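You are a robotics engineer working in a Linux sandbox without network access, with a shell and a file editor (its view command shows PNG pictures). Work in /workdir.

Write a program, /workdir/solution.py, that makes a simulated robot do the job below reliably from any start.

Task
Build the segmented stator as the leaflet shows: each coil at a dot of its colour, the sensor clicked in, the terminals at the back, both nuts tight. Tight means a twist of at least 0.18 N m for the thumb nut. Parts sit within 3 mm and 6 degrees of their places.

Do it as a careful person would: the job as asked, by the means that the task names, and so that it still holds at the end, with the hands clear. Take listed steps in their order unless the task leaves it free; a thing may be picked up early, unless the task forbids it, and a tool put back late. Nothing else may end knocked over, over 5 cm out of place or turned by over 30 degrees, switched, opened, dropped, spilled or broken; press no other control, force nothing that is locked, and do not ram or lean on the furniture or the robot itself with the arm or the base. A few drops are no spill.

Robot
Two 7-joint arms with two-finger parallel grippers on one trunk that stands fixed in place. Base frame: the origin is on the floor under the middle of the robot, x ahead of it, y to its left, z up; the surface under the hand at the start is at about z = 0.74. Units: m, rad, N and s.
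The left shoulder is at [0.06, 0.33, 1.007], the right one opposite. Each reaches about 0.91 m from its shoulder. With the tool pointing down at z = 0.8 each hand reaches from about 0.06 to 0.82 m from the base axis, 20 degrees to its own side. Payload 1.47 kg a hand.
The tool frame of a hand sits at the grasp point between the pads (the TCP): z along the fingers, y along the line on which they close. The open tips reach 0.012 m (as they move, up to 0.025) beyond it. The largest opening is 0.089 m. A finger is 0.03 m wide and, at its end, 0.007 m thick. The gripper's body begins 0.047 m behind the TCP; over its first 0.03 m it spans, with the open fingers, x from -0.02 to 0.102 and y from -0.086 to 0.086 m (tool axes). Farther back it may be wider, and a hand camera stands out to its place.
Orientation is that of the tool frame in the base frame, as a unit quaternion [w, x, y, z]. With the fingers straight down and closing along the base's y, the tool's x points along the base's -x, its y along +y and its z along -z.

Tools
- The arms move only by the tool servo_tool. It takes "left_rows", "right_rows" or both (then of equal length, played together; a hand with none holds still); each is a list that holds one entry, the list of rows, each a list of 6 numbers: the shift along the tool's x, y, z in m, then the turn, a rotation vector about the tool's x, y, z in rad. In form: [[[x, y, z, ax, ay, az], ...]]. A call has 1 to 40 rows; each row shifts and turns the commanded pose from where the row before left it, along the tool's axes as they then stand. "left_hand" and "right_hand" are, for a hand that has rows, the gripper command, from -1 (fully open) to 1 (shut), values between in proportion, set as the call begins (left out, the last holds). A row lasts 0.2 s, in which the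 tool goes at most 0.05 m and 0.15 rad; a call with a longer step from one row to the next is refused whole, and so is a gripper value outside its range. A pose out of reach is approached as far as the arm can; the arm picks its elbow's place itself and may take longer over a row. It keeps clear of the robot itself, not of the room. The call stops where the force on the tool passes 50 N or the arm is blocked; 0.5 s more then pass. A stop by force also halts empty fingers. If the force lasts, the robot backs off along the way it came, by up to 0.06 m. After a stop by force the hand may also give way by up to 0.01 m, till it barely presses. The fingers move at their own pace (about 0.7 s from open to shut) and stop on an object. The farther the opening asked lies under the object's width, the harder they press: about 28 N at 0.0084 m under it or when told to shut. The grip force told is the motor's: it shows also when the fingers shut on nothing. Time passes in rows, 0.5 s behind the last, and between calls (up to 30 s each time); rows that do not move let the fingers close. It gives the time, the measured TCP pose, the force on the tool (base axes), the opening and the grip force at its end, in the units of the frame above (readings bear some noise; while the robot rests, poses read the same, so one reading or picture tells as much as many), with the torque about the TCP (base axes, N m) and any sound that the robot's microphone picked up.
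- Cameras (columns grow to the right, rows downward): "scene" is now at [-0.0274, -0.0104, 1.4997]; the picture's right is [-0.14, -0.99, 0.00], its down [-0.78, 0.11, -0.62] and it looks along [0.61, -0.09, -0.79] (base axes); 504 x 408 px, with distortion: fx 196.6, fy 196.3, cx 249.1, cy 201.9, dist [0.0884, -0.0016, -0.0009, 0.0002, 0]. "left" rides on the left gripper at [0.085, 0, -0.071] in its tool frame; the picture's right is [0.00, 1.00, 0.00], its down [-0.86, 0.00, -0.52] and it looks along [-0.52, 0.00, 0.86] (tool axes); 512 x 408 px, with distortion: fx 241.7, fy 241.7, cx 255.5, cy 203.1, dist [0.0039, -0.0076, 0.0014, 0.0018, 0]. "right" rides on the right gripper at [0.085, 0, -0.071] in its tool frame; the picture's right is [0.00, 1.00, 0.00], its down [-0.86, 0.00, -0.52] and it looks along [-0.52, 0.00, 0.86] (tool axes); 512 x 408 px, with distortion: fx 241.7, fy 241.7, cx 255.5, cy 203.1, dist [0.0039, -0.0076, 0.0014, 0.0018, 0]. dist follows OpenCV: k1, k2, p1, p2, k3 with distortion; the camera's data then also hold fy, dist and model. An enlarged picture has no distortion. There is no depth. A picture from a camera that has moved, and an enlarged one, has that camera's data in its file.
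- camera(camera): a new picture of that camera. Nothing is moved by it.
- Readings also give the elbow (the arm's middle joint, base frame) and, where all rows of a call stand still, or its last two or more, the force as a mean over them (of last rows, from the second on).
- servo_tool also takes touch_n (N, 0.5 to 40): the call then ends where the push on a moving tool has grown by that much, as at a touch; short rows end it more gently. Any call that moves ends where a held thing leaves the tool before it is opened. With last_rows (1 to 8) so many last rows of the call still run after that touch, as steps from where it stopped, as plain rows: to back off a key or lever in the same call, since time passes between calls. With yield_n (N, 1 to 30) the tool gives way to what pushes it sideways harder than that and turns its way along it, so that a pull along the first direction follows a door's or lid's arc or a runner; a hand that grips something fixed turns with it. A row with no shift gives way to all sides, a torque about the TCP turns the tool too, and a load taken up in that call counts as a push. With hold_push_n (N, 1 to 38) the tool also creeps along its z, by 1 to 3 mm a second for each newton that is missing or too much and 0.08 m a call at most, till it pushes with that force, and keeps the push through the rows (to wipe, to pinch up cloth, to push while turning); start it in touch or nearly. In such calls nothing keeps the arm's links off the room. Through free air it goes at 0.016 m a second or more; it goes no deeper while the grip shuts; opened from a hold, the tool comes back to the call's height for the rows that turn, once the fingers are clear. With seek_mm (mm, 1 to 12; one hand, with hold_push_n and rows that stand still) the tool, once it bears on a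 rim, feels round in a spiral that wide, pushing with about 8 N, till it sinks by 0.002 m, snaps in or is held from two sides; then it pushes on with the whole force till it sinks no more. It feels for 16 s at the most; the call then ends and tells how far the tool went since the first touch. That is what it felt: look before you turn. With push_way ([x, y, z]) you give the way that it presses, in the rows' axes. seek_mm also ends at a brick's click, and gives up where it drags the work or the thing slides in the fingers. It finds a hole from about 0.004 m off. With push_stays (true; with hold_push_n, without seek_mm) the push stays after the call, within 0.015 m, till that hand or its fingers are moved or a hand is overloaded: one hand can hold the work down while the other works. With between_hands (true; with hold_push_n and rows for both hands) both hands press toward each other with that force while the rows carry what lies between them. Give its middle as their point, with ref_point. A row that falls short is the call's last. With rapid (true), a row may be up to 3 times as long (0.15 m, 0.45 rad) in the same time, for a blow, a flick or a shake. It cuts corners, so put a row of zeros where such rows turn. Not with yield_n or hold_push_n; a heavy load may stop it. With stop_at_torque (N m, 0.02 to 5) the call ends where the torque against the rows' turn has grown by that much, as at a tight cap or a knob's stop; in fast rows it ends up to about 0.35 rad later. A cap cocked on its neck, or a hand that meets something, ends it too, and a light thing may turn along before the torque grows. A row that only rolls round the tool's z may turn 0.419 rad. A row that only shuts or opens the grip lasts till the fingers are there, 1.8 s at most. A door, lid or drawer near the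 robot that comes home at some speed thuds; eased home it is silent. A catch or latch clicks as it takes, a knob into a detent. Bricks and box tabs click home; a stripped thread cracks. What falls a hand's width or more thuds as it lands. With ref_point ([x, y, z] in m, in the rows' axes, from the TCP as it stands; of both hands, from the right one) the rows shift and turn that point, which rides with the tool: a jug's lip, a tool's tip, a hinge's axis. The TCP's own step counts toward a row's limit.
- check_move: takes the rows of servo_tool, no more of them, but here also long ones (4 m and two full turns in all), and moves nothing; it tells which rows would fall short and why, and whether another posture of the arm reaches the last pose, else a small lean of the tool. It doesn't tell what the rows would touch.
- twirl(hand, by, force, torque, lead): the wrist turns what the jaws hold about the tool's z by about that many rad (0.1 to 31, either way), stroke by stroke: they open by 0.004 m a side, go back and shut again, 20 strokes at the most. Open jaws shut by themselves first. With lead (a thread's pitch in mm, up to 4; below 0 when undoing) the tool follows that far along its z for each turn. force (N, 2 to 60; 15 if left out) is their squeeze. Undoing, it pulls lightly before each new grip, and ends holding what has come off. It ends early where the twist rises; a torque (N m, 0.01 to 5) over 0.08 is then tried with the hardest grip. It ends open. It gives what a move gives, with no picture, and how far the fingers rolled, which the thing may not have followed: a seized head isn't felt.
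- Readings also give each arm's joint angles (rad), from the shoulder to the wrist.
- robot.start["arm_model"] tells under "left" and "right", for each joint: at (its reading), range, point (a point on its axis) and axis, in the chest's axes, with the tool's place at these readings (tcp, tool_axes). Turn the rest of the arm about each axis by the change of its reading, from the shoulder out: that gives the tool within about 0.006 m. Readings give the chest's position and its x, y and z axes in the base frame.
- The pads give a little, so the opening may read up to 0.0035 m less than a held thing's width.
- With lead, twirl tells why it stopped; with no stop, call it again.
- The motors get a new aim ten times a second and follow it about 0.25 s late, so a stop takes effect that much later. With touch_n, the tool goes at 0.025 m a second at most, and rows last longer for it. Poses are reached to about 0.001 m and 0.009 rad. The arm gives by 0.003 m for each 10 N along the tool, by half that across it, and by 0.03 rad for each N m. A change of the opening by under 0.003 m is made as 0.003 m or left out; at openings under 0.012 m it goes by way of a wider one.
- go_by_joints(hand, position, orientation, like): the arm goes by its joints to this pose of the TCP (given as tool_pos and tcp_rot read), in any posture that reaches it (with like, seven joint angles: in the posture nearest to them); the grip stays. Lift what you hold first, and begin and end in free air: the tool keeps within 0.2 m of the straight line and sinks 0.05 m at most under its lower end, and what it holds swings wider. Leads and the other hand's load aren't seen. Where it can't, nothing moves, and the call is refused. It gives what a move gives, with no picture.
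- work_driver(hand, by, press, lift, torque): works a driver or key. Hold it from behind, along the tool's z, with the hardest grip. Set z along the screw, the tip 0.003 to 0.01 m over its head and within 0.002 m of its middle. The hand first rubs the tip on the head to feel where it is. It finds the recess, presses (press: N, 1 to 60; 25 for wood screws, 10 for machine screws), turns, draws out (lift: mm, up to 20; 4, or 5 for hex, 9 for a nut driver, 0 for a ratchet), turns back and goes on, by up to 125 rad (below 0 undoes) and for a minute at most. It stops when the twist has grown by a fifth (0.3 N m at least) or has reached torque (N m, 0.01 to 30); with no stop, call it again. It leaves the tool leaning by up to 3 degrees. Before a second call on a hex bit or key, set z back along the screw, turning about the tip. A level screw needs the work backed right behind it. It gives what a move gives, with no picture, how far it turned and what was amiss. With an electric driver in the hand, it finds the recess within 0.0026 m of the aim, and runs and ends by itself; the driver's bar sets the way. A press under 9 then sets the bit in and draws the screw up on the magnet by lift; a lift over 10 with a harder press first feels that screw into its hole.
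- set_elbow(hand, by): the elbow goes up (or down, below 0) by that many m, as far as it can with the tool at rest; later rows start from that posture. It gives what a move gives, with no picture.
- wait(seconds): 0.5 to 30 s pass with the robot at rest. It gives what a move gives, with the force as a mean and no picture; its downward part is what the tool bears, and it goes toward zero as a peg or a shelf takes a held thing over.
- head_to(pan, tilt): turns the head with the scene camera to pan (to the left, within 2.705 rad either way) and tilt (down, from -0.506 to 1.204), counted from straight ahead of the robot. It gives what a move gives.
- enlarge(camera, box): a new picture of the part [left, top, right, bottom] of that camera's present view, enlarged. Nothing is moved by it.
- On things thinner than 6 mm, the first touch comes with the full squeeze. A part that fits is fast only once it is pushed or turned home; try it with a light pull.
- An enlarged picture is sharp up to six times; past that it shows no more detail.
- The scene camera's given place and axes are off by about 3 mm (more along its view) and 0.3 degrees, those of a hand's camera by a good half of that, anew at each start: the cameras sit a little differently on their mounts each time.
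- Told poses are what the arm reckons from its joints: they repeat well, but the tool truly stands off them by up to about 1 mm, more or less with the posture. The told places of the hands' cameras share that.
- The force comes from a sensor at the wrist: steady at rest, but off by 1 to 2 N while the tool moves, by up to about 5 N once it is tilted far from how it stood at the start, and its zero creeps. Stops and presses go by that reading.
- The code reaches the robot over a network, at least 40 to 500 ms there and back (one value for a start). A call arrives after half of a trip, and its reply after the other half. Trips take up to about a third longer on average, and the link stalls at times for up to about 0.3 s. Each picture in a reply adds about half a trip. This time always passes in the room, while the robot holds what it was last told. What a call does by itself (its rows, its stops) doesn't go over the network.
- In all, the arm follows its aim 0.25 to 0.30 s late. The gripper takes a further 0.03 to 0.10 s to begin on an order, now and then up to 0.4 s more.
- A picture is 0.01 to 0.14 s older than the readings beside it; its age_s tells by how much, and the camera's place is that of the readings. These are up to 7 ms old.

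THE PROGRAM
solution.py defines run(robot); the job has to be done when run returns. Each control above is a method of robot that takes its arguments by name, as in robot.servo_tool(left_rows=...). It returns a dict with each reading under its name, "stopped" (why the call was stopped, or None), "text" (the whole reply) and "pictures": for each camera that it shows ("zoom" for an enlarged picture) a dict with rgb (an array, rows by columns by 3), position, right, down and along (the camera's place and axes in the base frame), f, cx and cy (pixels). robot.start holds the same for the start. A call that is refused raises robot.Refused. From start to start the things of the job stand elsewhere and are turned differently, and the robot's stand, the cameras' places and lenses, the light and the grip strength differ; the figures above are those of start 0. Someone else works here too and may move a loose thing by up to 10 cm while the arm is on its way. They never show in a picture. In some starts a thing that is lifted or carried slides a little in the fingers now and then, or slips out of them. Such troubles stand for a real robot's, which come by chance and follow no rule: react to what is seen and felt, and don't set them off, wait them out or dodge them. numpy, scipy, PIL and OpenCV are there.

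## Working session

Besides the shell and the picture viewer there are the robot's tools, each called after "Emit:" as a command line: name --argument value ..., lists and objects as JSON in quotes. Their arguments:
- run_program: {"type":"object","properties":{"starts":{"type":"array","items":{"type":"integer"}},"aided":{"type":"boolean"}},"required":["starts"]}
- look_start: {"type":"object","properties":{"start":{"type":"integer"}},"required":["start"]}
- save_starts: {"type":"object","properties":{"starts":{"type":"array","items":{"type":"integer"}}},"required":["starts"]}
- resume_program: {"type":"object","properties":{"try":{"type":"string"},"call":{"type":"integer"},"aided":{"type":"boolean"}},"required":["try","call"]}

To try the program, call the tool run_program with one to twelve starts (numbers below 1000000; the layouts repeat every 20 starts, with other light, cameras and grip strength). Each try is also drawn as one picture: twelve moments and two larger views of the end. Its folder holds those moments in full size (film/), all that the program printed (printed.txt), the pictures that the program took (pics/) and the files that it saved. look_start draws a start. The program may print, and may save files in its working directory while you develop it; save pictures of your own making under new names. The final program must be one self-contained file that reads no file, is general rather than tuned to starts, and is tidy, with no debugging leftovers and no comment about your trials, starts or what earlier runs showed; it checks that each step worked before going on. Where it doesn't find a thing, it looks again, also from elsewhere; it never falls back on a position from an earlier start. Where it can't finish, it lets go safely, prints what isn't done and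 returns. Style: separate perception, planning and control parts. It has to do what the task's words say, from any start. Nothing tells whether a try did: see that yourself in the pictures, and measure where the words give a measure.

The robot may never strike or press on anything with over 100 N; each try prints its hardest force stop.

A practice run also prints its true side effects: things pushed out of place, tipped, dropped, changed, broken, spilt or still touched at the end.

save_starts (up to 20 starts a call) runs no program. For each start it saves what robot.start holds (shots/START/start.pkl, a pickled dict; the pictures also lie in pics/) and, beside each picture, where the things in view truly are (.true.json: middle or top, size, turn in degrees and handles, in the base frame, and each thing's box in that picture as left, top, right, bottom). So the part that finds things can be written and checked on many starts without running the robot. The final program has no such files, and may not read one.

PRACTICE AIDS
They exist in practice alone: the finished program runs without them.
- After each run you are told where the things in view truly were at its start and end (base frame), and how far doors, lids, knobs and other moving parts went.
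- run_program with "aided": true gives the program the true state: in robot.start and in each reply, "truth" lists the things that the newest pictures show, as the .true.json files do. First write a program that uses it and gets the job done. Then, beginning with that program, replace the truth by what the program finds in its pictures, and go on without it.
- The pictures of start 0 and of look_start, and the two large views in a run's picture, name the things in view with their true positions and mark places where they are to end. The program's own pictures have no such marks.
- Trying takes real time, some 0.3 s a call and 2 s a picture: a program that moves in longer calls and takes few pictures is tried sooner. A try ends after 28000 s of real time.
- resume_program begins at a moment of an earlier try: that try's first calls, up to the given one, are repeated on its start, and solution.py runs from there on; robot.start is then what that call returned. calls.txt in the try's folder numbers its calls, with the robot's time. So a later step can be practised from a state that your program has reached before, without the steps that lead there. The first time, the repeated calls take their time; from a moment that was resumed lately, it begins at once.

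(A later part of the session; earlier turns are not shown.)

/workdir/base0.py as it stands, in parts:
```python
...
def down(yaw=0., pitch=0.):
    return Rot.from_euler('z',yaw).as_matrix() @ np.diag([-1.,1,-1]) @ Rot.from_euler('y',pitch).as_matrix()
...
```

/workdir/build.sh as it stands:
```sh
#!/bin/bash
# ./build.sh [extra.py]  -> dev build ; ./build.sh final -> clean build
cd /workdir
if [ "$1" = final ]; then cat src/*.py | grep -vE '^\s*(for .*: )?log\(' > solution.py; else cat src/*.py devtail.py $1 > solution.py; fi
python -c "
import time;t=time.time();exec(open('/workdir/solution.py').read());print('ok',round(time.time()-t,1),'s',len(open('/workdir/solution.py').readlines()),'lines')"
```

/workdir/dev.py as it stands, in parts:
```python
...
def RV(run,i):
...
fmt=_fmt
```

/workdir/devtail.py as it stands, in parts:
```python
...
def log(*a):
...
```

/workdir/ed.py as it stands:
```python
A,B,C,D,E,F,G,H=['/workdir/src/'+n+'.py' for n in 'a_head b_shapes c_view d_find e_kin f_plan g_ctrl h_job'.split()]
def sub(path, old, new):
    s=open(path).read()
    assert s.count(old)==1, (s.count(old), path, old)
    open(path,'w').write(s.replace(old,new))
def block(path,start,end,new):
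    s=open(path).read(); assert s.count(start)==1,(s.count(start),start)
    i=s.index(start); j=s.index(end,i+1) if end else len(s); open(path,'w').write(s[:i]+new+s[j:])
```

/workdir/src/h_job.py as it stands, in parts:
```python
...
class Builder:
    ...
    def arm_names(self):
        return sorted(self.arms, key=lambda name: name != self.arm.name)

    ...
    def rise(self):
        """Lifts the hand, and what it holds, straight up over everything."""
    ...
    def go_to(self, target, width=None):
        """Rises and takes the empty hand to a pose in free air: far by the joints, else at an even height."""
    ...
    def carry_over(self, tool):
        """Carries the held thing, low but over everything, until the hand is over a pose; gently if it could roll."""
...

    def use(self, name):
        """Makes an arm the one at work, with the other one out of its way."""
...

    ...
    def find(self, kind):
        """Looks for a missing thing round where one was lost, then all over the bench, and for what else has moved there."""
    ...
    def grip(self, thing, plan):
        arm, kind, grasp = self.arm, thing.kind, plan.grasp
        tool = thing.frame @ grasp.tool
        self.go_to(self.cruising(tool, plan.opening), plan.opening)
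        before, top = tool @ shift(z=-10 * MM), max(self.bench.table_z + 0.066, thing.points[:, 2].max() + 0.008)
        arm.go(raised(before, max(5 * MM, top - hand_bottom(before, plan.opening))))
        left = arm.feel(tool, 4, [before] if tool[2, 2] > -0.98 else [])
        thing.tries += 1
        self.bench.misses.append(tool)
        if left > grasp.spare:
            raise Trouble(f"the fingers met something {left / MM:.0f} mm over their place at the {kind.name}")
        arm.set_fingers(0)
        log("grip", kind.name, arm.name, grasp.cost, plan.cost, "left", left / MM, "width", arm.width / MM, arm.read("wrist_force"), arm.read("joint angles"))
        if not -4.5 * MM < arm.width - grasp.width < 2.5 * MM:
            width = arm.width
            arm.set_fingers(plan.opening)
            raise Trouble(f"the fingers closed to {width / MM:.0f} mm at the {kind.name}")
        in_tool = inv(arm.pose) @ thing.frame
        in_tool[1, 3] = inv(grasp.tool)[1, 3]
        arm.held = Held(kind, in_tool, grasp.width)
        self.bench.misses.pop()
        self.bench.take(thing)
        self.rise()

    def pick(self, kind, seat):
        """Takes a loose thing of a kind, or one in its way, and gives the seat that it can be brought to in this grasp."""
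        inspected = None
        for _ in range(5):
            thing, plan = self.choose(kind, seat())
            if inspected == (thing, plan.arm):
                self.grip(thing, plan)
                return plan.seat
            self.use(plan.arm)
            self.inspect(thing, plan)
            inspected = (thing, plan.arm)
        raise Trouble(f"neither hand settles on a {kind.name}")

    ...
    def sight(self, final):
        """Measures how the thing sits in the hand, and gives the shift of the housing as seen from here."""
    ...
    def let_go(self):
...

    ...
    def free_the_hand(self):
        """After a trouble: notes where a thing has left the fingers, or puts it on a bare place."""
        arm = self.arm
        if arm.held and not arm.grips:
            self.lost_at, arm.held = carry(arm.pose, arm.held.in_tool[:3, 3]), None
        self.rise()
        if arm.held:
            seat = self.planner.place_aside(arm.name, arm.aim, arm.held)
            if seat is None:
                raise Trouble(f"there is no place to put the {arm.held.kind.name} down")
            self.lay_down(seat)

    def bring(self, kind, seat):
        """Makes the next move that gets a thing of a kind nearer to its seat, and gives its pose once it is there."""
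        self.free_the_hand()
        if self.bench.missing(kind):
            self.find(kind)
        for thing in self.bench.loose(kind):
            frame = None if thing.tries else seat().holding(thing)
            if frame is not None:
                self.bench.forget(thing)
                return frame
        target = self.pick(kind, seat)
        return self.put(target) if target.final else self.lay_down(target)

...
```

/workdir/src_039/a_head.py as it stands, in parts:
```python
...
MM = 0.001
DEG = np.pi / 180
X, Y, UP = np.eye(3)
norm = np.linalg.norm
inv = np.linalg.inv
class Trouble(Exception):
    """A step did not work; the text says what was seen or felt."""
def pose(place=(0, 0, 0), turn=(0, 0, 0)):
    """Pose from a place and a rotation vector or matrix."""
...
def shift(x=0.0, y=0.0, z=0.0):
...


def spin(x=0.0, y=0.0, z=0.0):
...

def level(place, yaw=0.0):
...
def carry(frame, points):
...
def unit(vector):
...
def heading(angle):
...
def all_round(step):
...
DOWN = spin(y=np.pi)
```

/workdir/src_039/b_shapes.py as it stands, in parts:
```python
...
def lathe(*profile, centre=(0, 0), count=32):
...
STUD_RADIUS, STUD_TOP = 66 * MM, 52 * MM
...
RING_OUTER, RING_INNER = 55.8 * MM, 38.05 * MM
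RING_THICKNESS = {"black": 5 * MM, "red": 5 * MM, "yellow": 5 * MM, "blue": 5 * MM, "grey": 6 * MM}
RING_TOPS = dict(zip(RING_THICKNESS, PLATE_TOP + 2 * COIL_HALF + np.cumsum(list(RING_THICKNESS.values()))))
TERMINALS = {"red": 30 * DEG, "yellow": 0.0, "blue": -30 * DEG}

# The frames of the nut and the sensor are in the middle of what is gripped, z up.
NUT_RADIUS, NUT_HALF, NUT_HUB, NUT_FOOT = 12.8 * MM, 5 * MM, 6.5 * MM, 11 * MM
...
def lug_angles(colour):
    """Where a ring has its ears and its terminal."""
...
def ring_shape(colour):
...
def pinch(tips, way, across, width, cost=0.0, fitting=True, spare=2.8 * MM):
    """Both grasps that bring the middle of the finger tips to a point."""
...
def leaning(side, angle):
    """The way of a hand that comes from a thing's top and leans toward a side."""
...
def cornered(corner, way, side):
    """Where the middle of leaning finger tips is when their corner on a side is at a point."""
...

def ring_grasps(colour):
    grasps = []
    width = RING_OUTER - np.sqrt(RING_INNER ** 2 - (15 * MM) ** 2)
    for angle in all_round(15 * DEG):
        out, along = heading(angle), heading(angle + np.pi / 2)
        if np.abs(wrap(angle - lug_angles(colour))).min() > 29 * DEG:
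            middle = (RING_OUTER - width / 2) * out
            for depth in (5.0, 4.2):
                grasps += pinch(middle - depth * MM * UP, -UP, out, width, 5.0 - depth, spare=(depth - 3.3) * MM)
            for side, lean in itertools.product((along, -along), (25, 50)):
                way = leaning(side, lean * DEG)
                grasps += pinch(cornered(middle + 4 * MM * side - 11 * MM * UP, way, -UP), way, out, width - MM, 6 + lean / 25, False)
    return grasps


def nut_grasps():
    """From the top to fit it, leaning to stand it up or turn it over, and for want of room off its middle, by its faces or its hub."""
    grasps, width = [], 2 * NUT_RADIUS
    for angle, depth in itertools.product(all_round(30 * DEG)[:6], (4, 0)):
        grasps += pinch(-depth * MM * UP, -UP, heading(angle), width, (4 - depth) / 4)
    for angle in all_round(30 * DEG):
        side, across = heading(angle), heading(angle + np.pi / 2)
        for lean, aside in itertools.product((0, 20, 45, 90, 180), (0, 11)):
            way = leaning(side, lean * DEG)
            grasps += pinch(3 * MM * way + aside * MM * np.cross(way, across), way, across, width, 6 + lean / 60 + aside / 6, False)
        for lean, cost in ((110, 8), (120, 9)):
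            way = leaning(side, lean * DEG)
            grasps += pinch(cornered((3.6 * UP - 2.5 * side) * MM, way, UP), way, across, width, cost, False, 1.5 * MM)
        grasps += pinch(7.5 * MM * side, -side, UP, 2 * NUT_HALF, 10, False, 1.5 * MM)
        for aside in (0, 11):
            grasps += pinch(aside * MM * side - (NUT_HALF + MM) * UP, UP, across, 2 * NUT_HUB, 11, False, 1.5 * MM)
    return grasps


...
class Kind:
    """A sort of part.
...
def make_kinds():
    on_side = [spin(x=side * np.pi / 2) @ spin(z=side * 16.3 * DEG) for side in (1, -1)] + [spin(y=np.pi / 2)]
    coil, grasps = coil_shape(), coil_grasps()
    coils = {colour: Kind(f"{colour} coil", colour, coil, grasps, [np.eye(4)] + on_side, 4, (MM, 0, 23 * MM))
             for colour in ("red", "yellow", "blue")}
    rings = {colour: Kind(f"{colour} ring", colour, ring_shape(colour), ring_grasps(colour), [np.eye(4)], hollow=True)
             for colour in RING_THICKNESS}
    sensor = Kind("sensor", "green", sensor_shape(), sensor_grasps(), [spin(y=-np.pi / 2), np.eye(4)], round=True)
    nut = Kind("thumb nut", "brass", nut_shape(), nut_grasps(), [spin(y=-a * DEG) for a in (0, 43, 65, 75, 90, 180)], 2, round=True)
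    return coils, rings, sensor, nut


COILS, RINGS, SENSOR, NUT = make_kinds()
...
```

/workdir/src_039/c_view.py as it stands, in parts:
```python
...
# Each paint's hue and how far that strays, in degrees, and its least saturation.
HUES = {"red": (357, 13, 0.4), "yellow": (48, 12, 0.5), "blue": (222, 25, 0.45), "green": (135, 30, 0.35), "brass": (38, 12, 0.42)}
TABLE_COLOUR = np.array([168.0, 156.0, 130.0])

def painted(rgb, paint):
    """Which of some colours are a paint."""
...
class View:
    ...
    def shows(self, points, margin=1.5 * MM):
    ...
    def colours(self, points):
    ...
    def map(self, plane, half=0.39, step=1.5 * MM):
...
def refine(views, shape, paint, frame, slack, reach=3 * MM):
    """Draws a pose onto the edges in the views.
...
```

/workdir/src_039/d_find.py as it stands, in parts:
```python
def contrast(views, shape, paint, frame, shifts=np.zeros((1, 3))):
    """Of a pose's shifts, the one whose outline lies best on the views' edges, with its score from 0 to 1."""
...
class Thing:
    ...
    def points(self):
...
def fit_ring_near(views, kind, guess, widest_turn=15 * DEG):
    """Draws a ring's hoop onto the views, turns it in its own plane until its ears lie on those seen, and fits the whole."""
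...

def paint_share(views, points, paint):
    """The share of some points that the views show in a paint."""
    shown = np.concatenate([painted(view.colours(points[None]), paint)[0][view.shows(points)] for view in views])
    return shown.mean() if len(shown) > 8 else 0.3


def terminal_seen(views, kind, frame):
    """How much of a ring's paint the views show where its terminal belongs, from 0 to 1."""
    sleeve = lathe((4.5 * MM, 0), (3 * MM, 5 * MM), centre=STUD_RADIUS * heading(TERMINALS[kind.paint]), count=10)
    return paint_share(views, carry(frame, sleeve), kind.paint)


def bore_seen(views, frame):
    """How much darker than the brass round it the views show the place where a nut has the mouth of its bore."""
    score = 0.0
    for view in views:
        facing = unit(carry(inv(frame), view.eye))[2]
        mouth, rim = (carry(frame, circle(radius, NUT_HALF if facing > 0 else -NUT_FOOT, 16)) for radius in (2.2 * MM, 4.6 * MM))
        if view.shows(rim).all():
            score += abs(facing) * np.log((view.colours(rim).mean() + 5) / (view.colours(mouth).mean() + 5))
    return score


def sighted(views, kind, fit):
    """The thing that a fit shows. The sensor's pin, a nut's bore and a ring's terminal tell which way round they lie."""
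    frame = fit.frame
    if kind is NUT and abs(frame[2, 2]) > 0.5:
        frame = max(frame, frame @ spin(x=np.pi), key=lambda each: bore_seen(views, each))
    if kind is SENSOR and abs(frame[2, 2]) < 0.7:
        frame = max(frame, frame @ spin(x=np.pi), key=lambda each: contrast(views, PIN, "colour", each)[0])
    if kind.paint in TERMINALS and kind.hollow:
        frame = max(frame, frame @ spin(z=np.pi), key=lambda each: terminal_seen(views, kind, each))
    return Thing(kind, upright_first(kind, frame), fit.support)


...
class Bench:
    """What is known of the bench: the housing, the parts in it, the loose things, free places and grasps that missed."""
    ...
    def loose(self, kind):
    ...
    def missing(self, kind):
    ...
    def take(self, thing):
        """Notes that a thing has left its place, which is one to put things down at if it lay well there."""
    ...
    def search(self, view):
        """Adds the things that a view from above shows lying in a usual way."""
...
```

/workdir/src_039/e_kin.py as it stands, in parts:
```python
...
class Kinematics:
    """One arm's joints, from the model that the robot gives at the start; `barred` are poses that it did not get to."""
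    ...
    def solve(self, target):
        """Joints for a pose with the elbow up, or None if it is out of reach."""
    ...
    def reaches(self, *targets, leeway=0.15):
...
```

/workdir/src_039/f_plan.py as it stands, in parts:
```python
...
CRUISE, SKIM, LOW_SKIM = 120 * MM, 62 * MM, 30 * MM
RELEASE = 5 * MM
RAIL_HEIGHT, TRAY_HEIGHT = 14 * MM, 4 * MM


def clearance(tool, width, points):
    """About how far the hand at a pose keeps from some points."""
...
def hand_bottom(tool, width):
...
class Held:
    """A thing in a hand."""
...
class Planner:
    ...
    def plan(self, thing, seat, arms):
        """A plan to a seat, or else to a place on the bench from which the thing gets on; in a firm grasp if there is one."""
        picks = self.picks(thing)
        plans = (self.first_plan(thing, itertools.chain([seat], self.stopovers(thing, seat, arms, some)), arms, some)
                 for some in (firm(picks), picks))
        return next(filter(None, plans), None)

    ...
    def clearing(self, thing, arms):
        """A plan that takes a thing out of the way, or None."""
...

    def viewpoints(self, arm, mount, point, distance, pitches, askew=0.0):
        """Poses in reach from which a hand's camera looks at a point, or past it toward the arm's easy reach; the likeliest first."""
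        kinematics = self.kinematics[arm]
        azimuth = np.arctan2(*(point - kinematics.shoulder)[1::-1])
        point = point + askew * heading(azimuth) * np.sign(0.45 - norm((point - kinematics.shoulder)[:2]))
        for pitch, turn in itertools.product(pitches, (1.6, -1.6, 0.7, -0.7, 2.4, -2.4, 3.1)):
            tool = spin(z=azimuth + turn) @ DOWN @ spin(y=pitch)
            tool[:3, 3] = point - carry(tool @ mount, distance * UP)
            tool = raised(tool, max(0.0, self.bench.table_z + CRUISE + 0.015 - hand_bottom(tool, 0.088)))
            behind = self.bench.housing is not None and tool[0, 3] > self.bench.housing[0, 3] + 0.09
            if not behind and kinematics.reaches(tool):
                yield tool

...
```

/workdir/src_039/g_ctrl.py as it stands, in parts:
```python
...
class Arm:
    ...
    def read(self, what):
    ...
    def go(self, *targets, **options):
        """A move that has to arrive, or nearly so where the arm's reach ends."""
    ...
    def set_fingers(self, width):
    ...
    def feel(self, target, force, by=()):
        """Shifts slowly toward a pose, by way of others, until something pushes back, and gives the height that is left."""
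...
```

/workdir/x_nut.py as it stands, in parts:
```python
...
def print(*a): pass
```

View /workdir/my/a.png

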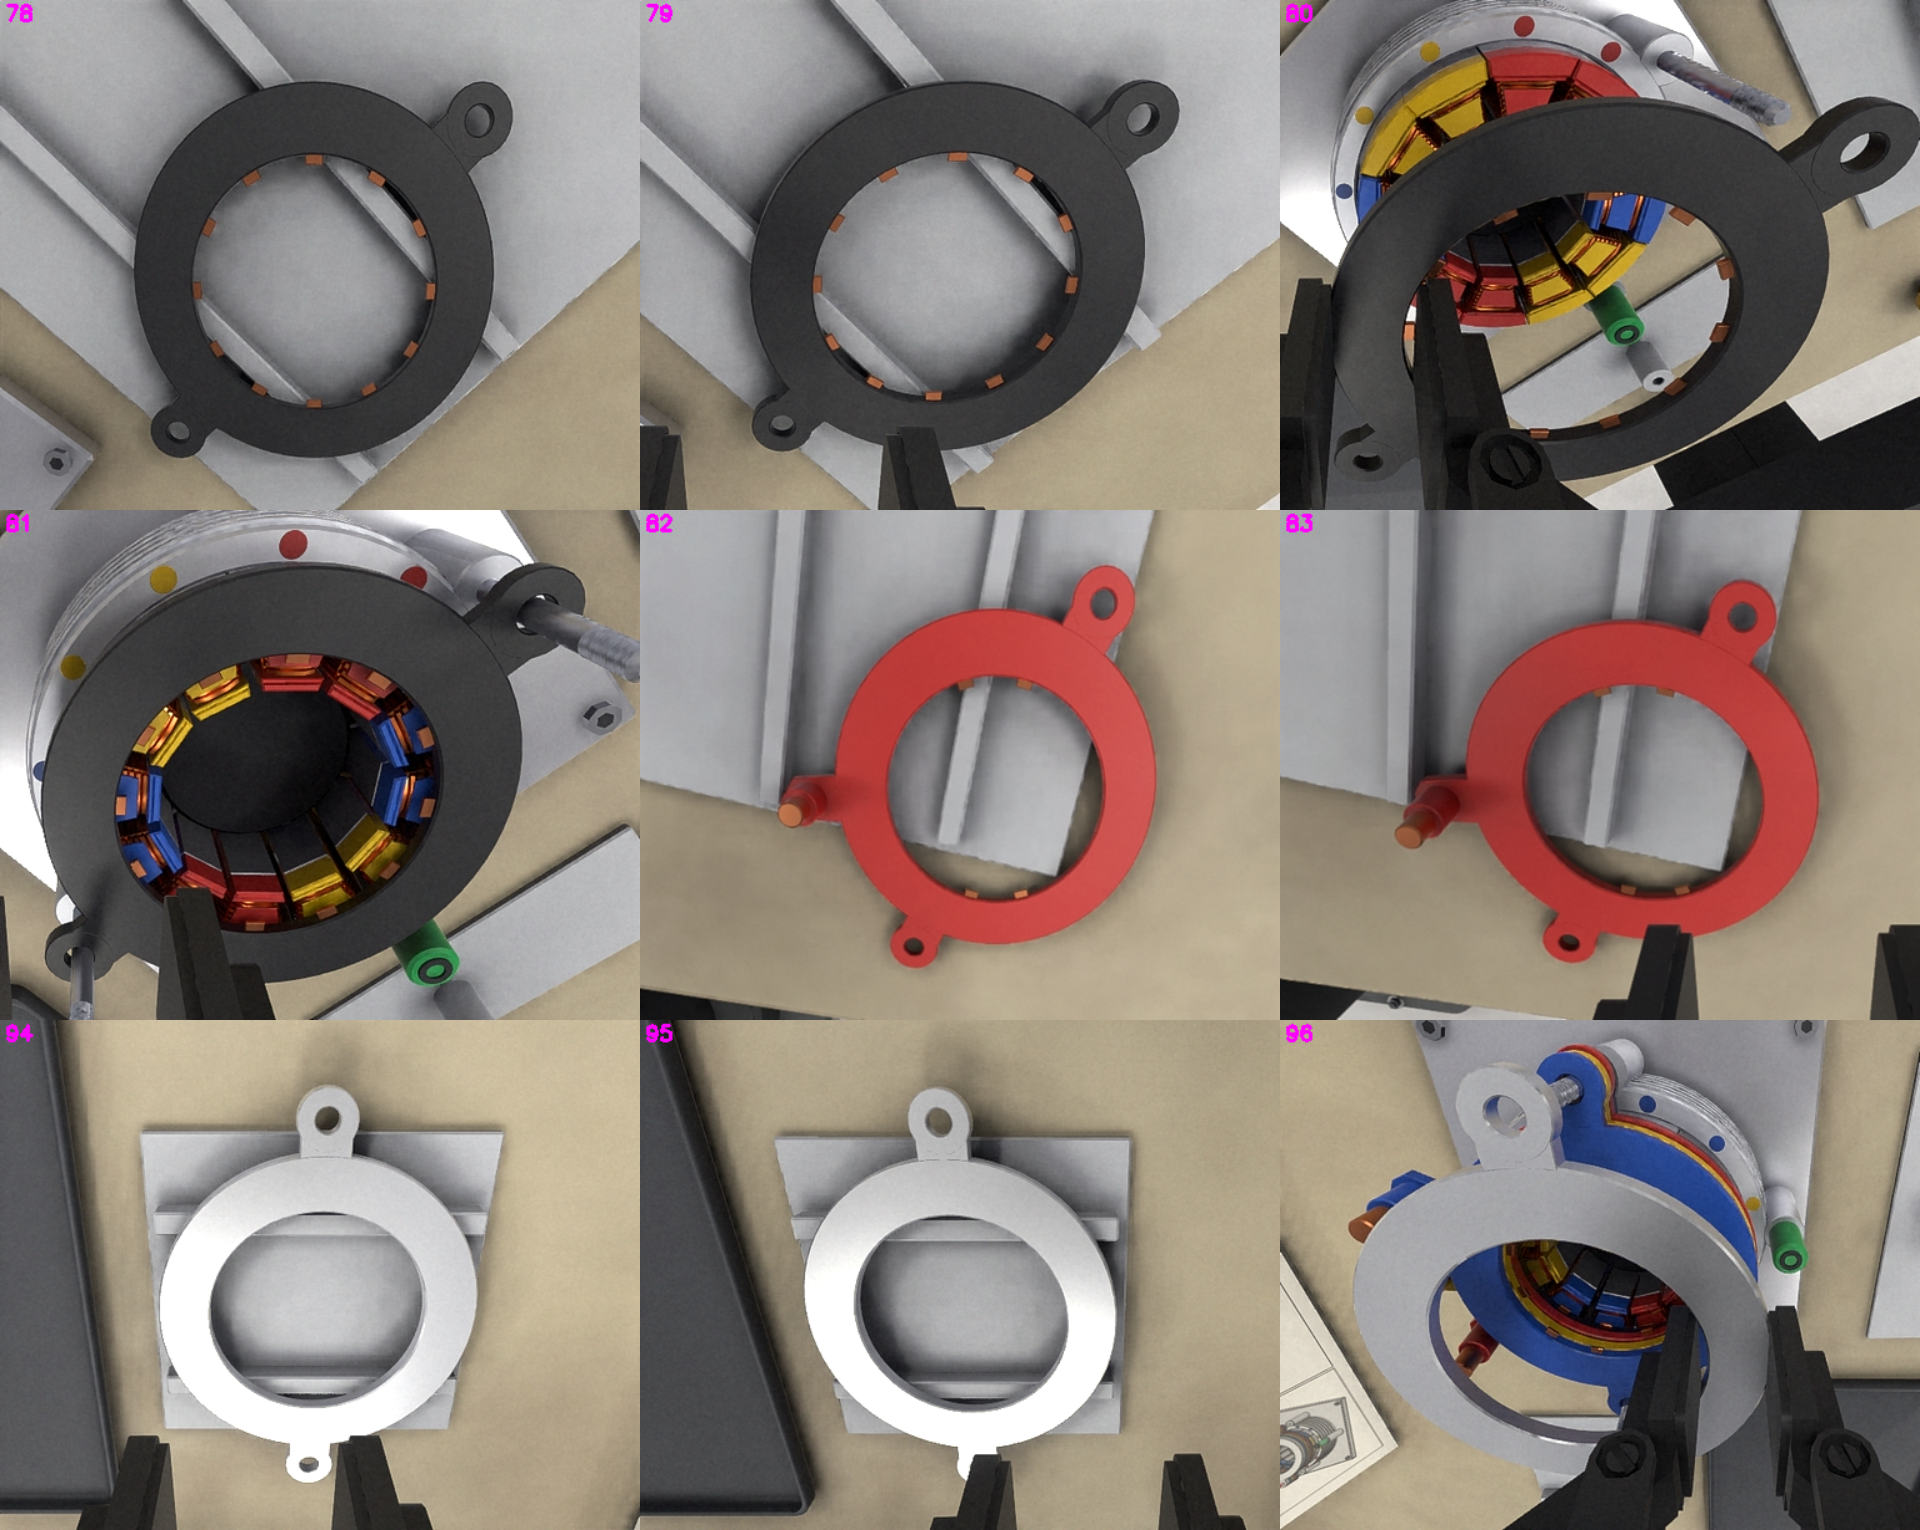

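```bash
cd /workdir && cat > t36.py <<'EOF'
from dev import *
import re,os,sys
from multiprocessing import Pool
HUES["copper"]=(22,12,0.35)
OVER=shift(z=-5*MM)@spin(y=np.pi)
def ps(views,points,paint):
    shown=[painted(view.colours(points[None]), paint)[0][view.shows(points)] for view in views]
    shown=np.concatenate(shown) if shown else []
    return shown.mean() if len(shown)>8 else -1
def scores(views,kind,frame):
    centre = STUD_RADIUS * heading(TERMINALS[kind.paint])
    lug=lathe((4.5*MM,-2.5*MM),(3*MM,0),centre=centre,count=10); pin=lathe((2*MM,18*MM),(2*MM,23*MM),centre=centre,count=10)
    out=[]
    for t in (np.eye(4),spin(z=np.pi),OVER,OVER@spin(z=np.pi)):
        f=frame@t
        over=[v for v in views if carry(inv(f),v.eye)[2]>0]
        out.append((ps(views,carry(f,lug),kind.paint),ps(over,carry(f,pin),'copper')))
    return np.array(out)
def job(a):
    run,line=a
    m=re.match(r'\[\d+ c\d+ v(\d+)\] (seen|seated) (red|yellow|blue) ring (.*)',line)
    i=int(m[1]); kind=RINGS[m[3]]
    try:
        if m[2]=='seen':
            views=[RV(run,i-1),RV(run,i)]
            g=re.match(r'<\[(.*?)\] y(\S+) t(\S+)> (\S+)',m[4]); p=np.array(eval(g[1]))*MM
            if float(g[4])<0.45: return None
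            f=level(p,float(g[2])*DEG)
            tl=float(g[3])*DEG
            gs=[level(p)@spin(z=a)@spin(y=tl)@spin(z=float(g[2])*DEG-a) for a in all_round(20*DEG)]
            f=max(gs,key=lambda f:contrast(views,kind.shape,kind.paint,f)[0])
            fit=fit_ring_near(views,kind,f)
        else:
            views=[RV(run,i)]; f=views[0].d['housing']@shift(z=RING_TOPS[kind.paint])
            fit=refine(views,kind.shape,kind.paint,f,[2*MM]*3+[0.03]*3)
    except Exception as e:
        return None
    return run,i,m[2],kind.paint,fit.support,fit.frame,scores(views,kind,fit.frame)
jobs=[]
for d in sorted(glob.glob('runs/03[0-9]_start*')):
    if not os.path.exists(d+'/log.txt'): continue
    for line in open(d+'/log.txt'):
        if re.search(r'\] (seen|seated) (red|yellow|blue) ring',line): jobs.append((os.path.basename(d),line.strip()))
print(len(jobs))
with Pool(os.cpu_count()) as p: res=[r for r in p.map(job,jobs) if r]
pickle.dump(res,open('my/flip.pkl','wb'))
print(len(res))
EOF
nproc; time python t36.py
cat > t37.py <<'EOF'
import pickle,numpy as np
np.set_printoptions(precision=2,suppress=True,linewidth=200)
res=pickle.load(open('my/flip.pkl','rb'))
for what in ('seen','seated'):
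  for c in ('red','yellow','blue'):
    r=[x for x in res if x[2]==what and x[3]==c]
    s=np.array([x[6] for x in r]); 
    print(what,c,len(r),'lug',np.percentile(s[:,0,0],[0,5,25,50]),'pin',np.percentile(s[:,0,1],[0,5,25,50]))
for x in res:
    s=np.where(x[6]<0,0.3,x[6]).sum(1)
    if s[0]<s[1:].max()+0.3: print(x[:4],round(x[4],2),s,x[6].ravel())
EOF
python t37.py
```

```text
2
264
264
seen red 41 lug [0.   0.65 0.7  0.95] pin [0.   0.65 0.97 1.  ]
seen yellow 47 lug [0.68 0.7  0.85 1.  ] pin [0.65 1.   1.   1.  ]
seen blue 62 lug [-1.    0.    0.4   0.82] pin [-1.    0.    0.73  0.95]
seated red 38 lug [-1.    0.75  0.8   1.  ] pin [-1.  -1.   0.9  1. ]
seated yellow 38 lug [-1.    0.69  1.    1.  ] pin [-1.    0.98  1.    1.  ]
seated blue 38 lug [-1.   -1.    0.75  0.8 ] pin [-1.  -1.   0.8  0.9]
('036_start500', 81, 'seated', 'yellow') 0.88 [0.6 0.  0.3 0.6] [-1. -1.  0.  0.  0. -1. -1. -1.]
('036_start508', 94, 'seen', 'blue') 0.82 [0.   1.88 0.3  0.3 ] [ 0.    0.    0.88  1.    0.   -1.    0.   -1.  ]
('036_start526', 113, 'seen', 'red') 0.82 [0.   1.75 0.3  0.3 ] [ 0.    0.    0.75  1.    0.   -1.    0.   -1.  ]
('039_start611', 75, 'seen', 'blue') 0.84 [0.  2.  0.3 0.3] [ 0.  0.  1.  1.  0. -1.  0. -1.]
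('039_start617', 75, 'seen', 'blue') 0.87 [0.   1.88 0.3  0.3 ] [ 0.    0.    0.88  1.    0.   -1.    0.   -1.  ]
('039_start618', 105, 'seen', 'blue') 0.8 [0.  0.  0.3 1.3] [ 0.  0.  0.  0.  0. -1.  1. -1.]
('039_start618', 111, 'seen', 'blue') 0.92 [0.  0.3 1.3 0.3] [ 0.  0.  0. -1.  1. -1.  0. -1.]
('039_start618', 114, 'seen', 'blue') 0.9 [0.  0.  1.3 0.3] [ 0.  0.  0.  0.  1. -1.  0. -1.]
('039_start618', 116, 'seated', 'blue') 0.89 [0.  0.6 1.3 0.3] [ 0.  0. -1. -1.  1. -1.  0. -1.]
('039_start618', 118, 'seen', 'blue') 0.85 [0.  0.  0.3 1.3] [ 0.  0.  0.  0.  0. -1.  1. -1.]
('039_start618', 123, 'seen', 'blue') 0.92 [0.  0.  0.3 1.3] [ 0.  0.  0.  0.  0. -1.  1. -1.]
('039_start618', 129, 'seen', 'blue') 0.88 [0.  0.  0.3 1.3] [ 0.  0.  0.  0.  0. -1.  1. -1.]
('039_start618', 134, 'seen', 'blue') 0.92 [0.  0.  0.3 1.3] [ 0.  0.  0.  0.  0. -1.  1. -1.]
('039_start618', 139, 'seen', 'blue') 0.92 [0.  0.  0.3 1.3] [ 0.  0.  0.  0.  0. -1.  1. -1.]
('039_start618', 145, 'seen', 'blue') 0.93 [0.  0.  0.3 1.3] [ 0.  0.  0.  0.  0. -1.  1. -1.]
real	0m14.035s
user	0m24.657s
sys	0m0.828s
```

```bash
cd /workdir && cat > e2.py <<'EOF'
from ed import *
# shapes
sub(B,'''TERMINALS = {"red": 30 * DEG, "yellow": 0.0, "blue": -30 * DEG}
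''','''TERMINALS = {"red": 30 * DEG, "yellow": 0.0, "blue": -30 * DEG}
TURNED_OVER = shift(z=-5 * MM) @ spin(y=np.pi)
''')
block(B,'def ring_grasps(colour):','def nut_grasps','''def ring_grasps(colour):
    """Across the hoop: from the top to fit it, leaning to lay it flat, and from the underside if it has a terminal that may point down."""
    grasps = []
    width = RING_OUTER - np.sqrt(RING_INNER ** 2 - (15 * MM) ** 2)
    for face, angle in itertools.product((np.eye(4), TURNED_OVER)[:1 + (colour in TERMINALS)], all_round(15 * DEG)):
        out, along, some = heading(angle), heading(angle + np.pi / 2), []
        middle = (RING_OUTER - width / 2) * out
        for depth in (5.0, 4.2):
            some += pinch(middle - depth * MM * UP, -UP, out, width, 5.0 - depth, face[2, 2] > 0, (depth - 3.3) * MM)
        for side, lean in itertools.product((along, -along), (25, 50)):
            way = leaning(side, lean * DEG)
            some += pinch(cornered(middle + 4 * MM * side - 11 * MM * UP, way, -UP), way, out, width - MM, 6 + lean / 25, False)
        if all(heading(lug) @ face[:3, :3] @ out < np.cos(29 * DEG) for lug in lug_angles(colour)):
            grasps += [replace(grasp, tool=face @ grasp.tool) for grasp in some]
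    return grasps


''')
sub(B,'''    rings = {colour: Kind(f"{colour} ring", colour, ring_shape(colour), ring_grasps(colour), [np.eye(4)], hollow=True)
             for colour in RING_THICKNESS}''','''    rings = {colour: Kind(f"{colour} ring", colour, ring_shape(colour), ring_grasps(colour),
                          [np.eye(4), DOWN][:1 + (colour in TERMINALS)], hollow=True) for colour in RING_THICKNESS}''')
# perception
sub(C,'''HUES = {"red": (357, 13, 0.4), "yellow": (48, 12, 0.5), "blue": (222, 25, 0.45), "green": (135, 30, 0.35), "brass": (38, 12, 0.42)}''',
'''HUES = {"red": (357, 13, 0.4), "yellow": (48, 12, 0.5), "blue": (222, 25, 0.45), "green": (135, 30, 0.35),
        "brass": (38, 12, 0.42), "copper": (22, 12, 0.35)}''')
block(D,'def paint_share(','def bore_seen','''def paint_share(views, points, paint):
    """The share of some points that the views show in a paint; a middling one if they are out of sight."""
    shown = [each for view in views for each in painted(view.colours(points[None]), paint)[0][view.shows(points)]]
    return np.mean(shown) if len(shown) > 8 else 0.3


def terminal_seen(views, kind, frame):
    """How well the views bear out a ring's terminal: by the paint of its lug, and from over the ring by the copper of its pin."""
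    centre = STUD_RADIUS * heading(TERMINALS[kind.paint])
    lug = lathe((4.5 * MM, -2.5 * MM), (3 * MM, 0), centre=centre, count=10)
    pin = lathe((2 * MM, 18 * MM), (2 * MM, 23 * MM), centre=centre, count=10)
    over = [view for view in views if carry(inv(frame), view.eye)[2] > 0]
    return paint_share(views, carry(frame, lug), kind.paint) + paint_share(over, carry(frame, pin), "copper")


''')
sub(D,'''        frame = max(frame, frame @ spin(z=np.pi), key=lambda each: terminal_seen(views, kind, each))''',
'''        ways = [frame @ face @ spin(z=yaw) for face in (np.eye(4), TURNED_OVER) for yaw in (0, np.pi)]
        frame = max(ways, key=lambda each: terminal_seen(views, kind, each))''')
# planning
sub(F,'''RAIL_HEIGHT, TRAY_HEIGHT = 14 * MM, 4 * MM
''','''RAIL_HEIGHT, TRAY_HEIGHT = 14 * MM, 4 * MM
# How high over the bench the hands pass a ring, and from how far they come straight at each other.
MEETING_HEIGHT, STAND_OFF = 210 * MM, 100 * MM
''')
sub(F,'''        picks = self.picks(thing)
        plans = (self.first_plan''','''        if thing.kind.hollow and thing.frame[2, 2] < 0:
            return self.clearing(thing, arms)
        picks = self.picks(thing)
        plans = (self.first_plan''')
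sub(F,'''    def viewpoints(self, arm''','''    def meeting(self, giver, taker, held, grasps):
        """The pose in which a hand offers its ring to the other, which faces it level with the camera up, and the other's grasp."""
        giver, taker = self.kinematics[giver], self.kinematics[taker]
        way = unit(giver.shoulder - taker.shoulder)
        grasps = sorted(grasps, key=lambda grasp: grasp.cost - (held.in_tool @ grasp.tool)[0, 0])
        for grasp, x in itertools.product(grasps, (0.45, 0.37, 0.53)):
            taking = pose((x, 0, self.bench.table_z + MEETING_HEIGHT), np.c_[UP, np.cross(way, UP), way])
            offering = taking @ inv(held.in_tool @ grasp.tool)
            if (norm((offering - taking)[:3, 3]) > 0.07 and hand_bottom(offering, held.width) > self.bench.table_z + CRUISE
                    and giver.reaches(offering, offering @ shift(z=-STAND_OFF)) and taker.reaches(taking, taking @ shift(z=-STAND_OFF))):
                return offering, grasp
        raise Trouble(f"the hands can't meet to turn the {held.kind.name} over")

    def viewpoints(self, arm''')
# job
block(H,'''        arm.set_fingers(0)
        log("grip"''','    def pick(self','''        log("grip", kind.name, arm.name, grasp.cost, plan.cost, "left", left / MM, arm.read("wrist_force"), arm.read("joint angles"))
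        self.close_on(kind, thing.frame, grasp, plan.opening)
        self.bench.misses.pop()
        self.bench.take(thing)
        self.rise()

    def close_on(self, kind, frame, grasp, opening):
        """Shuts the fingers on a thing at a pose, and opens them again unless they have it."""
        arm = self.arm
        arm.set_fingers(0)
        width, in_tool = arm.width, inv(arm.pose) @ frame
        log("width", width / MM, arm.read("wrist_force"))
        if not -4.5 * MM < width - grasp.width < 2.5 * MM:
            arm.set_fingers(opening)
            raise Trouble(f"the fingers closed to {width / MM:.0f} mm at the {kind.name}")
        in_tool[1, 3] = inv(grasp.tool)[1, 3]
        arm.held = Held(kind, in_tool, grasp.width)

    def hand_over(self, grasps):
        """Passes the held ring to the other hand, which takes it in one of some grasps; the empty hand then backs off."""
        giver, taker = (self.arms[name] for name in self.arm_names())
        offering, grasp = self.planner.meeting(giver.name, taker.name, giver.held, grasps)
        self.carry_over(offering)
        giver.go(offering, rest=2)
        self.sight(False)
        frame, opening = giver.pose @ giver.held.in_tool, grasp.width + 16 * MM
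        tool = frame @ grasp.tool @ shift(z=2 * MM)
        log("meeting", giver.name, offering, tool, giver.joints)
        self.arm = taker
        self.go_to(tool @ shift(z=-STAND_OFF), opening)
        try:
            taker.go(tool @ shift(z=-15 * MM))
            taker.feel(tool, 4)
            log("taker", (taker.pose - tool)[:3, 3] / MM, taker.joints)
            self.close_on(giver.held.kind, frame, grasp, opening)
            self.arm = giver
            self.let_go()
        finally:
            self.arm.go(self.arm.aim @ shift(z=-STAND_OFF))

''')
sub(H,'''        """After a trouble: notes where a thing has left the fingers, or puts it on a bare place."""
        arm = self.arm
''','''        """Notes where a thing has left the fingers of either hand, or puts one that is still held on a bare place."""
        self.use(min(self.arm_names(), key=lambda name: not self.arms[name].held))
        arm = self.arm
''')
sub(H,'''        target = self.pick(kind, seat)
        return''','''        target, held = self.pick(kind, seat), self.arm.held
        if held.kind.hollow and held.in_tool[2, 2] > 0:
            return self.hand_over([grasp for grasp in held.kind.grasps if grasp.fitting])
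        return''')
EOF
python e2.py && ./build.sh && cat x_nut.py && cat > t38.py <<'EOF'
from dev import *
import types
old={}
exec(''.join(open(f).read() for f in sorted(glob.glob('/workdir/src_039/[ab]*.py'))),old)
for c in RINGS:
    a=old['RINGS'][c].grasps; b=RINGS[c].grasps
    print(c,len(a),len(b),all(np.allclose(x.tool,y.tool) and x.cost==y.cost and x.fitting==y.fitting and x.spare==y.spare for x,y in zip(a,b)))
kin={n:Kinematics(_s,n) for n in('left','right')}
be=Bench(); be.housing=level((0.5,-0.1,0.788)); pl=Planner(be,kin)
print(kin['left'].low,kin['left'].high)
for giver,taker in(('left','right'),('right','left')):
  for c in ('yellow','blue'):
    K=RINGS[c]; n=0; bad=0
    for g in K.grasps:
        if g.tool[2,2]>0:
            n+=1
            try:
                o,gr=pl.meeting(giver,taker,Held(K,inv(g.tool),g.width),[x for x in K.grasps if x.fitting])
                if n%40==1 or n%40==8: print(giver,g.cost,fmt(o),o[:3,0].round(2),kin[giver].solve(o).round(2),kin[taker].solve(o@inv(g.tool)@gr.tool).round(2))
            except Trouble as e: bad+=1
    print(giver,c,n,'bad',bad)
EOF
sed -i 's/^_s=/_s=s0=/' dev.py; sed -i 's/Kinematics(_s,/Kinematics(s0,/' t38.py; time python t38.py
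```

```text
ok 0.7 s 2520 lines
class Enough(Exception): pass
_put=Builder.put
def _probe(self,seat):
    arm=self.arm; held=arm.held
    if not seat.final: return _put(self,seat)
    frame,height=self.placing(seat)
    prior=held.in_tool.copy()
    self.carry_over(frame@inv(held.in_tool))
    base=frame@inv(prior)
    def look():
        held.in_tool=prior
        arm.go(raised(base,seat.entry+8*MM+held.sag)); offset=self.sight(True); fitted=held.in_tool; held.in_tool=prior
        log('PROBE',arm.name,'tool x',base[:2,0],'fit',(carry(base@fitted,-NUT_FOOT*UP)-carry(frame,-NUT_FOOT*UP))/MM,'offset',(offset@frame-frame)[:3,3]/MM,'at',frame[:3,3]*1000)
    look()
    def probe(dx,dy):
        tool=shift(dx*MM,dy*MM)@base
        arm.go(raised(tool,9*MM))
        arm.feel(raised(tool,0.5*MM),3,[raised(tool,h*MM) for h in range(8,1,-1)])
        st=self.link.reading['stopped']
        log('P',dx,dy,'to',(arm.pose-base)[:3,3]/MM,arm.read('wrist_force'),st and st.split()[3])
        arm.go(raised(tool,9*MM))
    pts=sorted(lattice(np.arange(-2,3),np.arange(-2,3)).tolist(),key=lambda p:norm(p))[:21]
    for dx,dy in pts: probe(dx,dy)
    look()
    for dx,dy in ((0,0),(2.5,0),(0,-2.5),(-2.5,1.5)):
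        tool=shift(dx*MM,dy*MM)@base
        arm.go(raised(tool,8*MM))
        r=self.link.call('servo_tool',**{arm.name+'_rows':[[[0.0]*6]*2]},hold_push_n=6,seek_mm=4)
        arm.aim=arm.pose
        log('SEEK',dx,dy,'to',(arm.pose-base)[:3,3]/MM,arm.width/MM,arm.read('wrist_force'),'|',' '.join(l for l in r['text'].splitlines() if not any(l.startswith(k) for k in ('left_','right_','chest','head','clock','left joints','right joints','truth')))[:400])
        arm.go(raised(arm.aim,14*MM-(arm.pose-base)[2,3]),step=0.01)
        look()
    raise Enough()
Builder.put=_probe
def run(robot):
    b=Builder(robot); b.prepare()
    for n in range(3):
        log('STEP','nut%d'%n,b)
        try: b.start_nut(1 if n%2==0 else -1)
        except Enough: pass
        except Trouble as t: log('FAILED',t)
        try: b.free_the_hand()
        except Trouble as t: log('FAILED aside',t)
    b.stand_back()
_print=print
def print(*a): pass
black 216 216 True
red 180 360 True
yellow 180 360 True
blue 180 360 True
grey 216 216 True
[-3.0543 -2.0246 -3.0543 -0.0524 -3.0543 -1.6581 -3.0543] [3.0543 2.0595 3.0543 3.1591 3.0543 3.1067 3.0543]
left 0.0 <[365.3, 45.3, 972.7] y60.0 t90.0> [0.5  0.   0.87] [ 0.14 -0.05  0.    2.69  1.69  1.5  -2.12] [ 0.23  0.26  0.    2.36  1.77  1.46 -2.64]
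left 8.0 <[450.1, 41.8, 917.5] y25.5 t112.5> [ 0.56  0.77 -0.32] [ 0.6  -0.13  0.    2.61  2.83  0.54 -1.01] [ 0.19  0.45  0.    2.08  1.73  1.46 -2.54]
left 7.0 <[359.2, 43.3, 951.0] y90.0 t115.0> [-0.   -0.42  0.91] [ 0.33 -0.28  0.    2.68  1.5   1.03 -2.31] [ 0.23  0.26  0.    2.36  1.77  1.46 -2.64]
left 8.0 <[540.8, 41.8, 963.6] y90.0 t140.0> [ 0.   -0.77  0.64] [ 0.33  0.17  0.    1.99  0.86  0.93 -1.76] [ 0.23  0.26  0.    2.36  1.77  1.46 -2.64]
left 7.0 <[391.9, 43.3, 993.6] y37.9 t83.7> [0.88 0.42 0.23] [ 0.32 -0.22  0.    2.88  2.29  1.35 -1.45] [ 0.23  0.26  0.    2.36  1.77  1.46 -2.64]
left 0.7999999999999998 <[540.8, 46.1, 950.0] y90.0 t90.0> [-0.  0.  1.] [ 0.08  0.46  0.    2.06  1.64  1.52 -2.53] [ 0.23  0.26  0.    2.36  1.77  1.46 -2.64]
left 0.0 <[359.2, 45.3, 950.0] y90.0 t90.0> [-0.  0.  1.] [ 0.14  0.02  0.    2.69  1.7   1.51 -2.72] [ 0.23  0.26  0.    2.36  1.77  1.46 -2.64]
left 8.0 <[440.3, 41.8, 990.3] y121.2 t78.6> [-0.62  0.77  0.17] [0.15 0.78 0.   1.56 1.19 2.21 2.49] [ 0.29  0.07  0.    2.62  1.83  1.45 -2.71]
left 7.0 <[359.2, 43.3, 951.0] y90.0 t115.0> [-0.   -0.42  0.91] [ 0.33 -0.28  0.    2.68  1.5   1.03 -2.31] [ 0.23  0.26  0.    2.36  1.77  1.46 -2.64]
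left 8.0 <[540.8, 41.8, 963.6] y90.0 t140.0> [ 0.   -0.77  0.64] [ 0.33  0.17  0.    1.99  0.86  0.93 -1.76] [ 0.23  0.26  0.    2.36  1.77  1.46 -2.64]
left yellow 180 bad 0
left 0.0 <[359.2, 45.3, 950.0] y90.0 t90.0> [0. 0. 1.] [ 0.14  0.02  0.    2.69  1.7   1.51 -2.72] [ 0.23  0.26  0.    2.36  1.77  1.46 -2.64]
left 8.0 <[450.1, 41.8, 917.5] y25.5 t112.5> [ 0.56  0.77 -0.32] [ 0.6  -0.13  0.    2.61  2.83  0.54 -1.01] [ 0.19  0.45  0.    2.08  1.73  1.46 -2.54]
left 7.0 <[360.5, 43.3, 939.2] y113.4 t114.1> [-0.23 -0.42  0.88] [ 0.39 -0.3   0.    2.75  1.67  0.93 -2.65] [ 0.23  0.26  0.    2.36  1.77  1.46 -2.64]
left 8.0 <[535.7, 41.8, 974.9] y129.8 t137.7> [-0.17 -0.77  0.62] [ 0.41  0.04  0.    2.16  0.98  0.66 -1.98] [ 0.23  0.26  0.    2.36  1.77  1.46 -2.64]
left 7.0 <[391.9, 43.3, 993.6] y37.9 t83.7> [0.88 0.42 0.23] [ 0.32 -0.22  0.    2.88  2.29  1.35 -1.45] [ 0.23  0.26  0.    2.36  1.77  1.46 -2.64]
left 0.7999999999999998 <[540.8, 46.1, 950.0] y90.0 t90.0> [-0.  0.  1.] [ 0.08  0.46  0.    2.06  1.64  1.52 -2.53] [ 0.23  0.26  0.    2.36  1.77  1.46 -2.64]
left 0.0 <[359.2, 45.3, 950.0] y90.0 t90.0> [-0.  0.  1.] [ 0.14  0.02  0.    2.69  1.7   1.51 -2.72] [ 0.23  0.26  0.    2.36  1.77  1.46 -2.64]
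left 8.0 <[440.3, 41.8, 990.3] y121.2 t78.6> [-0.62  0.77  0.17] [0.15 0.78 0.   1.56 1.19 2.21 2.49] [ 0.29  0.07  0.    2.62  1.83  1.45 -2.71]
left 7.0 <[359.2, 43.3, 951.0] y90.0 t115.0> [-0.   -0.42  0.91] [ 0.33 -0.28  0.    2.68  1.5   1.03 -2.31] [ 0.23  0.26  0.    2.36  1.77  1.46 -2.64]
left 8.0 <[540.8, 41.8, 963.6] y90.0 t140.0> [ 0.   -0.77  0.64] [ 0.33  0.17  0.    1.99  0.86  0.93 -1.76] [ 0.23  0.26  0.    2.36  1.77  1.46 -2.64]
left blue 180 bad 0
right 0.0 <[614.7, -45.3, 972.7] y-120.0 t90.0> [-0.5  -0.    0.87] [ 0.08  0.6   0.    1.77  1.63  1.52 -2.9 ] [ 0.19  0.45  0.    2.08  1.73  1.46 -2.54]
right 8.0 <[449.9, -41.8, 917.5] y-154.5 t112.5> [-0.56 -0.77 -0.32] [0.21 0.57 0.   1.69 0.89 1.72 1.92] [ 0.29  0.07  0.    2.62  1.83  1.45 -2.71]
right 7.0 <[540.8, -43.3, 951.0] y-90.0 t115.0> [0.   0.42 0.91] [ 0.19  0.26  0.    2.06  1.36  1.14 -2.24] [ 0.23  0.26  0.    2.36  1.77  1.46 -2.64]
right 8.0 <[359.2, -41.8, 963.6] y-90.0 t140.0> [-0.    0.77  0.64] [ 0.54 -0.38  0.    2.59  0.92  0.76 -1.66] [ 0.23  0.26  0.    2.36  1.77  1.46 -2.64]
right 7.0 <[508.1, -43.3, 993.6] y-142.1 t83.7> [-0.88 -0.42  0.23] [0.07 0.62 0.   1.76 1.39 1.89 2.56] [ 0.23  0.26  0.    2.36  1.77  1.46 -2.64]
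right 0.7999999999999998 <[359.2, -46.1, 950.0] y-90.0 t90.0> [ 0. -0.  1.] [ 0.14  0.02  0.    2.69  1.7   1.51 -2.72] [ 0.23  0.26  0.    2.36  1.77  1.46 -2.64]
right 0.0 <[540.8, -45.3, 950.0] y-90.0 t90.0> [ 0. -0.  1.] [ 0.09  0.46  0.    2.06  1.64  1.52 -2.53] [ 0.23  0.26  0.    2.36  1.77  1.46 -2.64]
right 8.0 <[494.0, -41.8, 997.4] y-39.2 t101.4> [ 0.62 -0.77 -0.17] [ 0.54 -0.19  0.    2.54  2.84  0.6  -1.18] [ 0.23  0.26  0.    2.36  1.77  1.46 -2.64]
right 7.0 <[540.8, -43.3, 951.0] y-90.0 t115.0> [0.   0.42 0.91] [ 0.19  0.26  0.    2.06  1.36  1.14 -2.24] [ 0.23  0.26  0.    2.36  1.77  1.46 -2.64]
right 8.0 <[359.2, -41.8, 963.6] y-90.0 t140.0> [-0.    0.77  0.64] [ 0.54 -0.38  0.    2.59  0.92  0.76 -1.66] [ 0.23  0.26  0.    2.36  1.77  1.46 -2.64]
right yellow 180 bad 0
right 0.0 <[540.8, -45.3, 950.0] y-90.0 t90.0> [0. 0. 1.] [ 0.09  0.46  0.    2.06  1.64  1.52 -2.53] [ 0.23  0.26  0.    2.36  1.77  1.46 -2.64]
right 8.0 <[449.9, -41.8, 917.5] y-154.5 t112.5> [-0.56 -0.77 -0.32] [0.21 0.57 0.   1.69 0.89 1.72 1.92] [ 0.29  0.07  0.    2.62  1.83  1.45 -2.71]
right 7.0 <[539.5, -43.3, 939.2] y-66.6 t114.1> [0.23 0.42 0.88] [ 0.17  0.35  0.    1.97  1.29  1.25 -1.98] [ 0.23  0.26  0.    2.36  1.77  1.46 -2.64]
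right 8.0 <[364.3, -41.8, 974.9] y-50.2 t137.7> [0.17 0.77 0.62] [ 0.43 -0.24  0.    2.41  0.87  1.06 -1.53] [ 0.23  0.26  0.    2.36  1.77  1.46 -2.64]
right 7.0 <[508.1, -43.3, 993.6] y-142.1 t83.7> [-0.88 -0.42  0.23] [0.07 0.62 0.   1.76 1.39 1.89 2.56] [ 0.23  0.26  0.    2.36  1.77  1.46 -2.64]
right 0.7999999999999998 <[359.2, -46.1, 950.0] y-90.0 t90.0> [ 0. -0.  1.] [ 0.14  0.02  0.    2.69  1.7   1.51 -2.72] [ 0.23  0.26  0.    2.36  1.77  1.46 -2.64]
right 0.0 <[540.8, -45.3, 950.0] y-90.0 t90.0> [ 0. -0.  1.] [ 0.09  0.46  0.    2.06  1.64  1.52 -2.53] [ 0.23  0.26  0.    2.36  1.77  1.46 -2.64]
right 8.0 <[483.2, -41.8, 997.4] y-39.2 t101.4> [ 0.62 -0.77 -0.17] [ 0.46  0.18  0.    2.72 -0.27 -1.14  1.81] [ 0.19  0.45  0.    2.08  1.73  1.46 -2.54]
right 7.0 <[540.8, -43.3, 951.0] y-90.0 t115.0> [0.   0.42 0.91] [ 0.19  0.26  0.    2.06  1.36  1.14 -2.24] [ 0.23  0.26  0.    2.36  1.77  1.46 -2.64]
right 8.0 <[359.2, -41.8, 963.6] y-90.0 t140.0> [-0.    0.77  0.64] [ 0.54 -0.38  0.    2.59  0.92  0.76 -1.66] [ 0.23  0.26  0.    2.36  1.77  1.46 -2.64]
right blue 180 bad 0
real	0m2.501s
user	0m2.640s
sys	0m0.048s
```

```bash
cd /workdir && cat > x_flip.py <<'EOF'
_fit_ring=Builder.fit_ring
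def _flip_first(self,colour):
    kind=RINGS[colour]
    if colour in TERMINALS:
        seat=self.seat(shift(z=RING_TOPS[colour]),[0.0],entry=0.03,drop=3*MM)
        for _ in range(3):
            try:
                self.free_the_hand()
                if self.bench.missing(kind): self.find(kind)
                if self.bench.loose(kind)[0].frame[2,2]<0: break
                self.pick(kind,seat)
                if self.arm.held.kind is not kind: continue
                self.hand_over([g for g in kind.grasps if g.tool[2,2]>0.99])
                self.free_the_hand()
                log('FLIPPED',colour,self.bench.loose(kind)[0].frame)
                break
            except Trouble as t: log('HARNESS',t)
    _fit_ring(self,colour)
Builder.fit_ring=_flip_first
EOF
./build.sh x_flip.py
```

```text
ok 0.7 s 2539 lines
```

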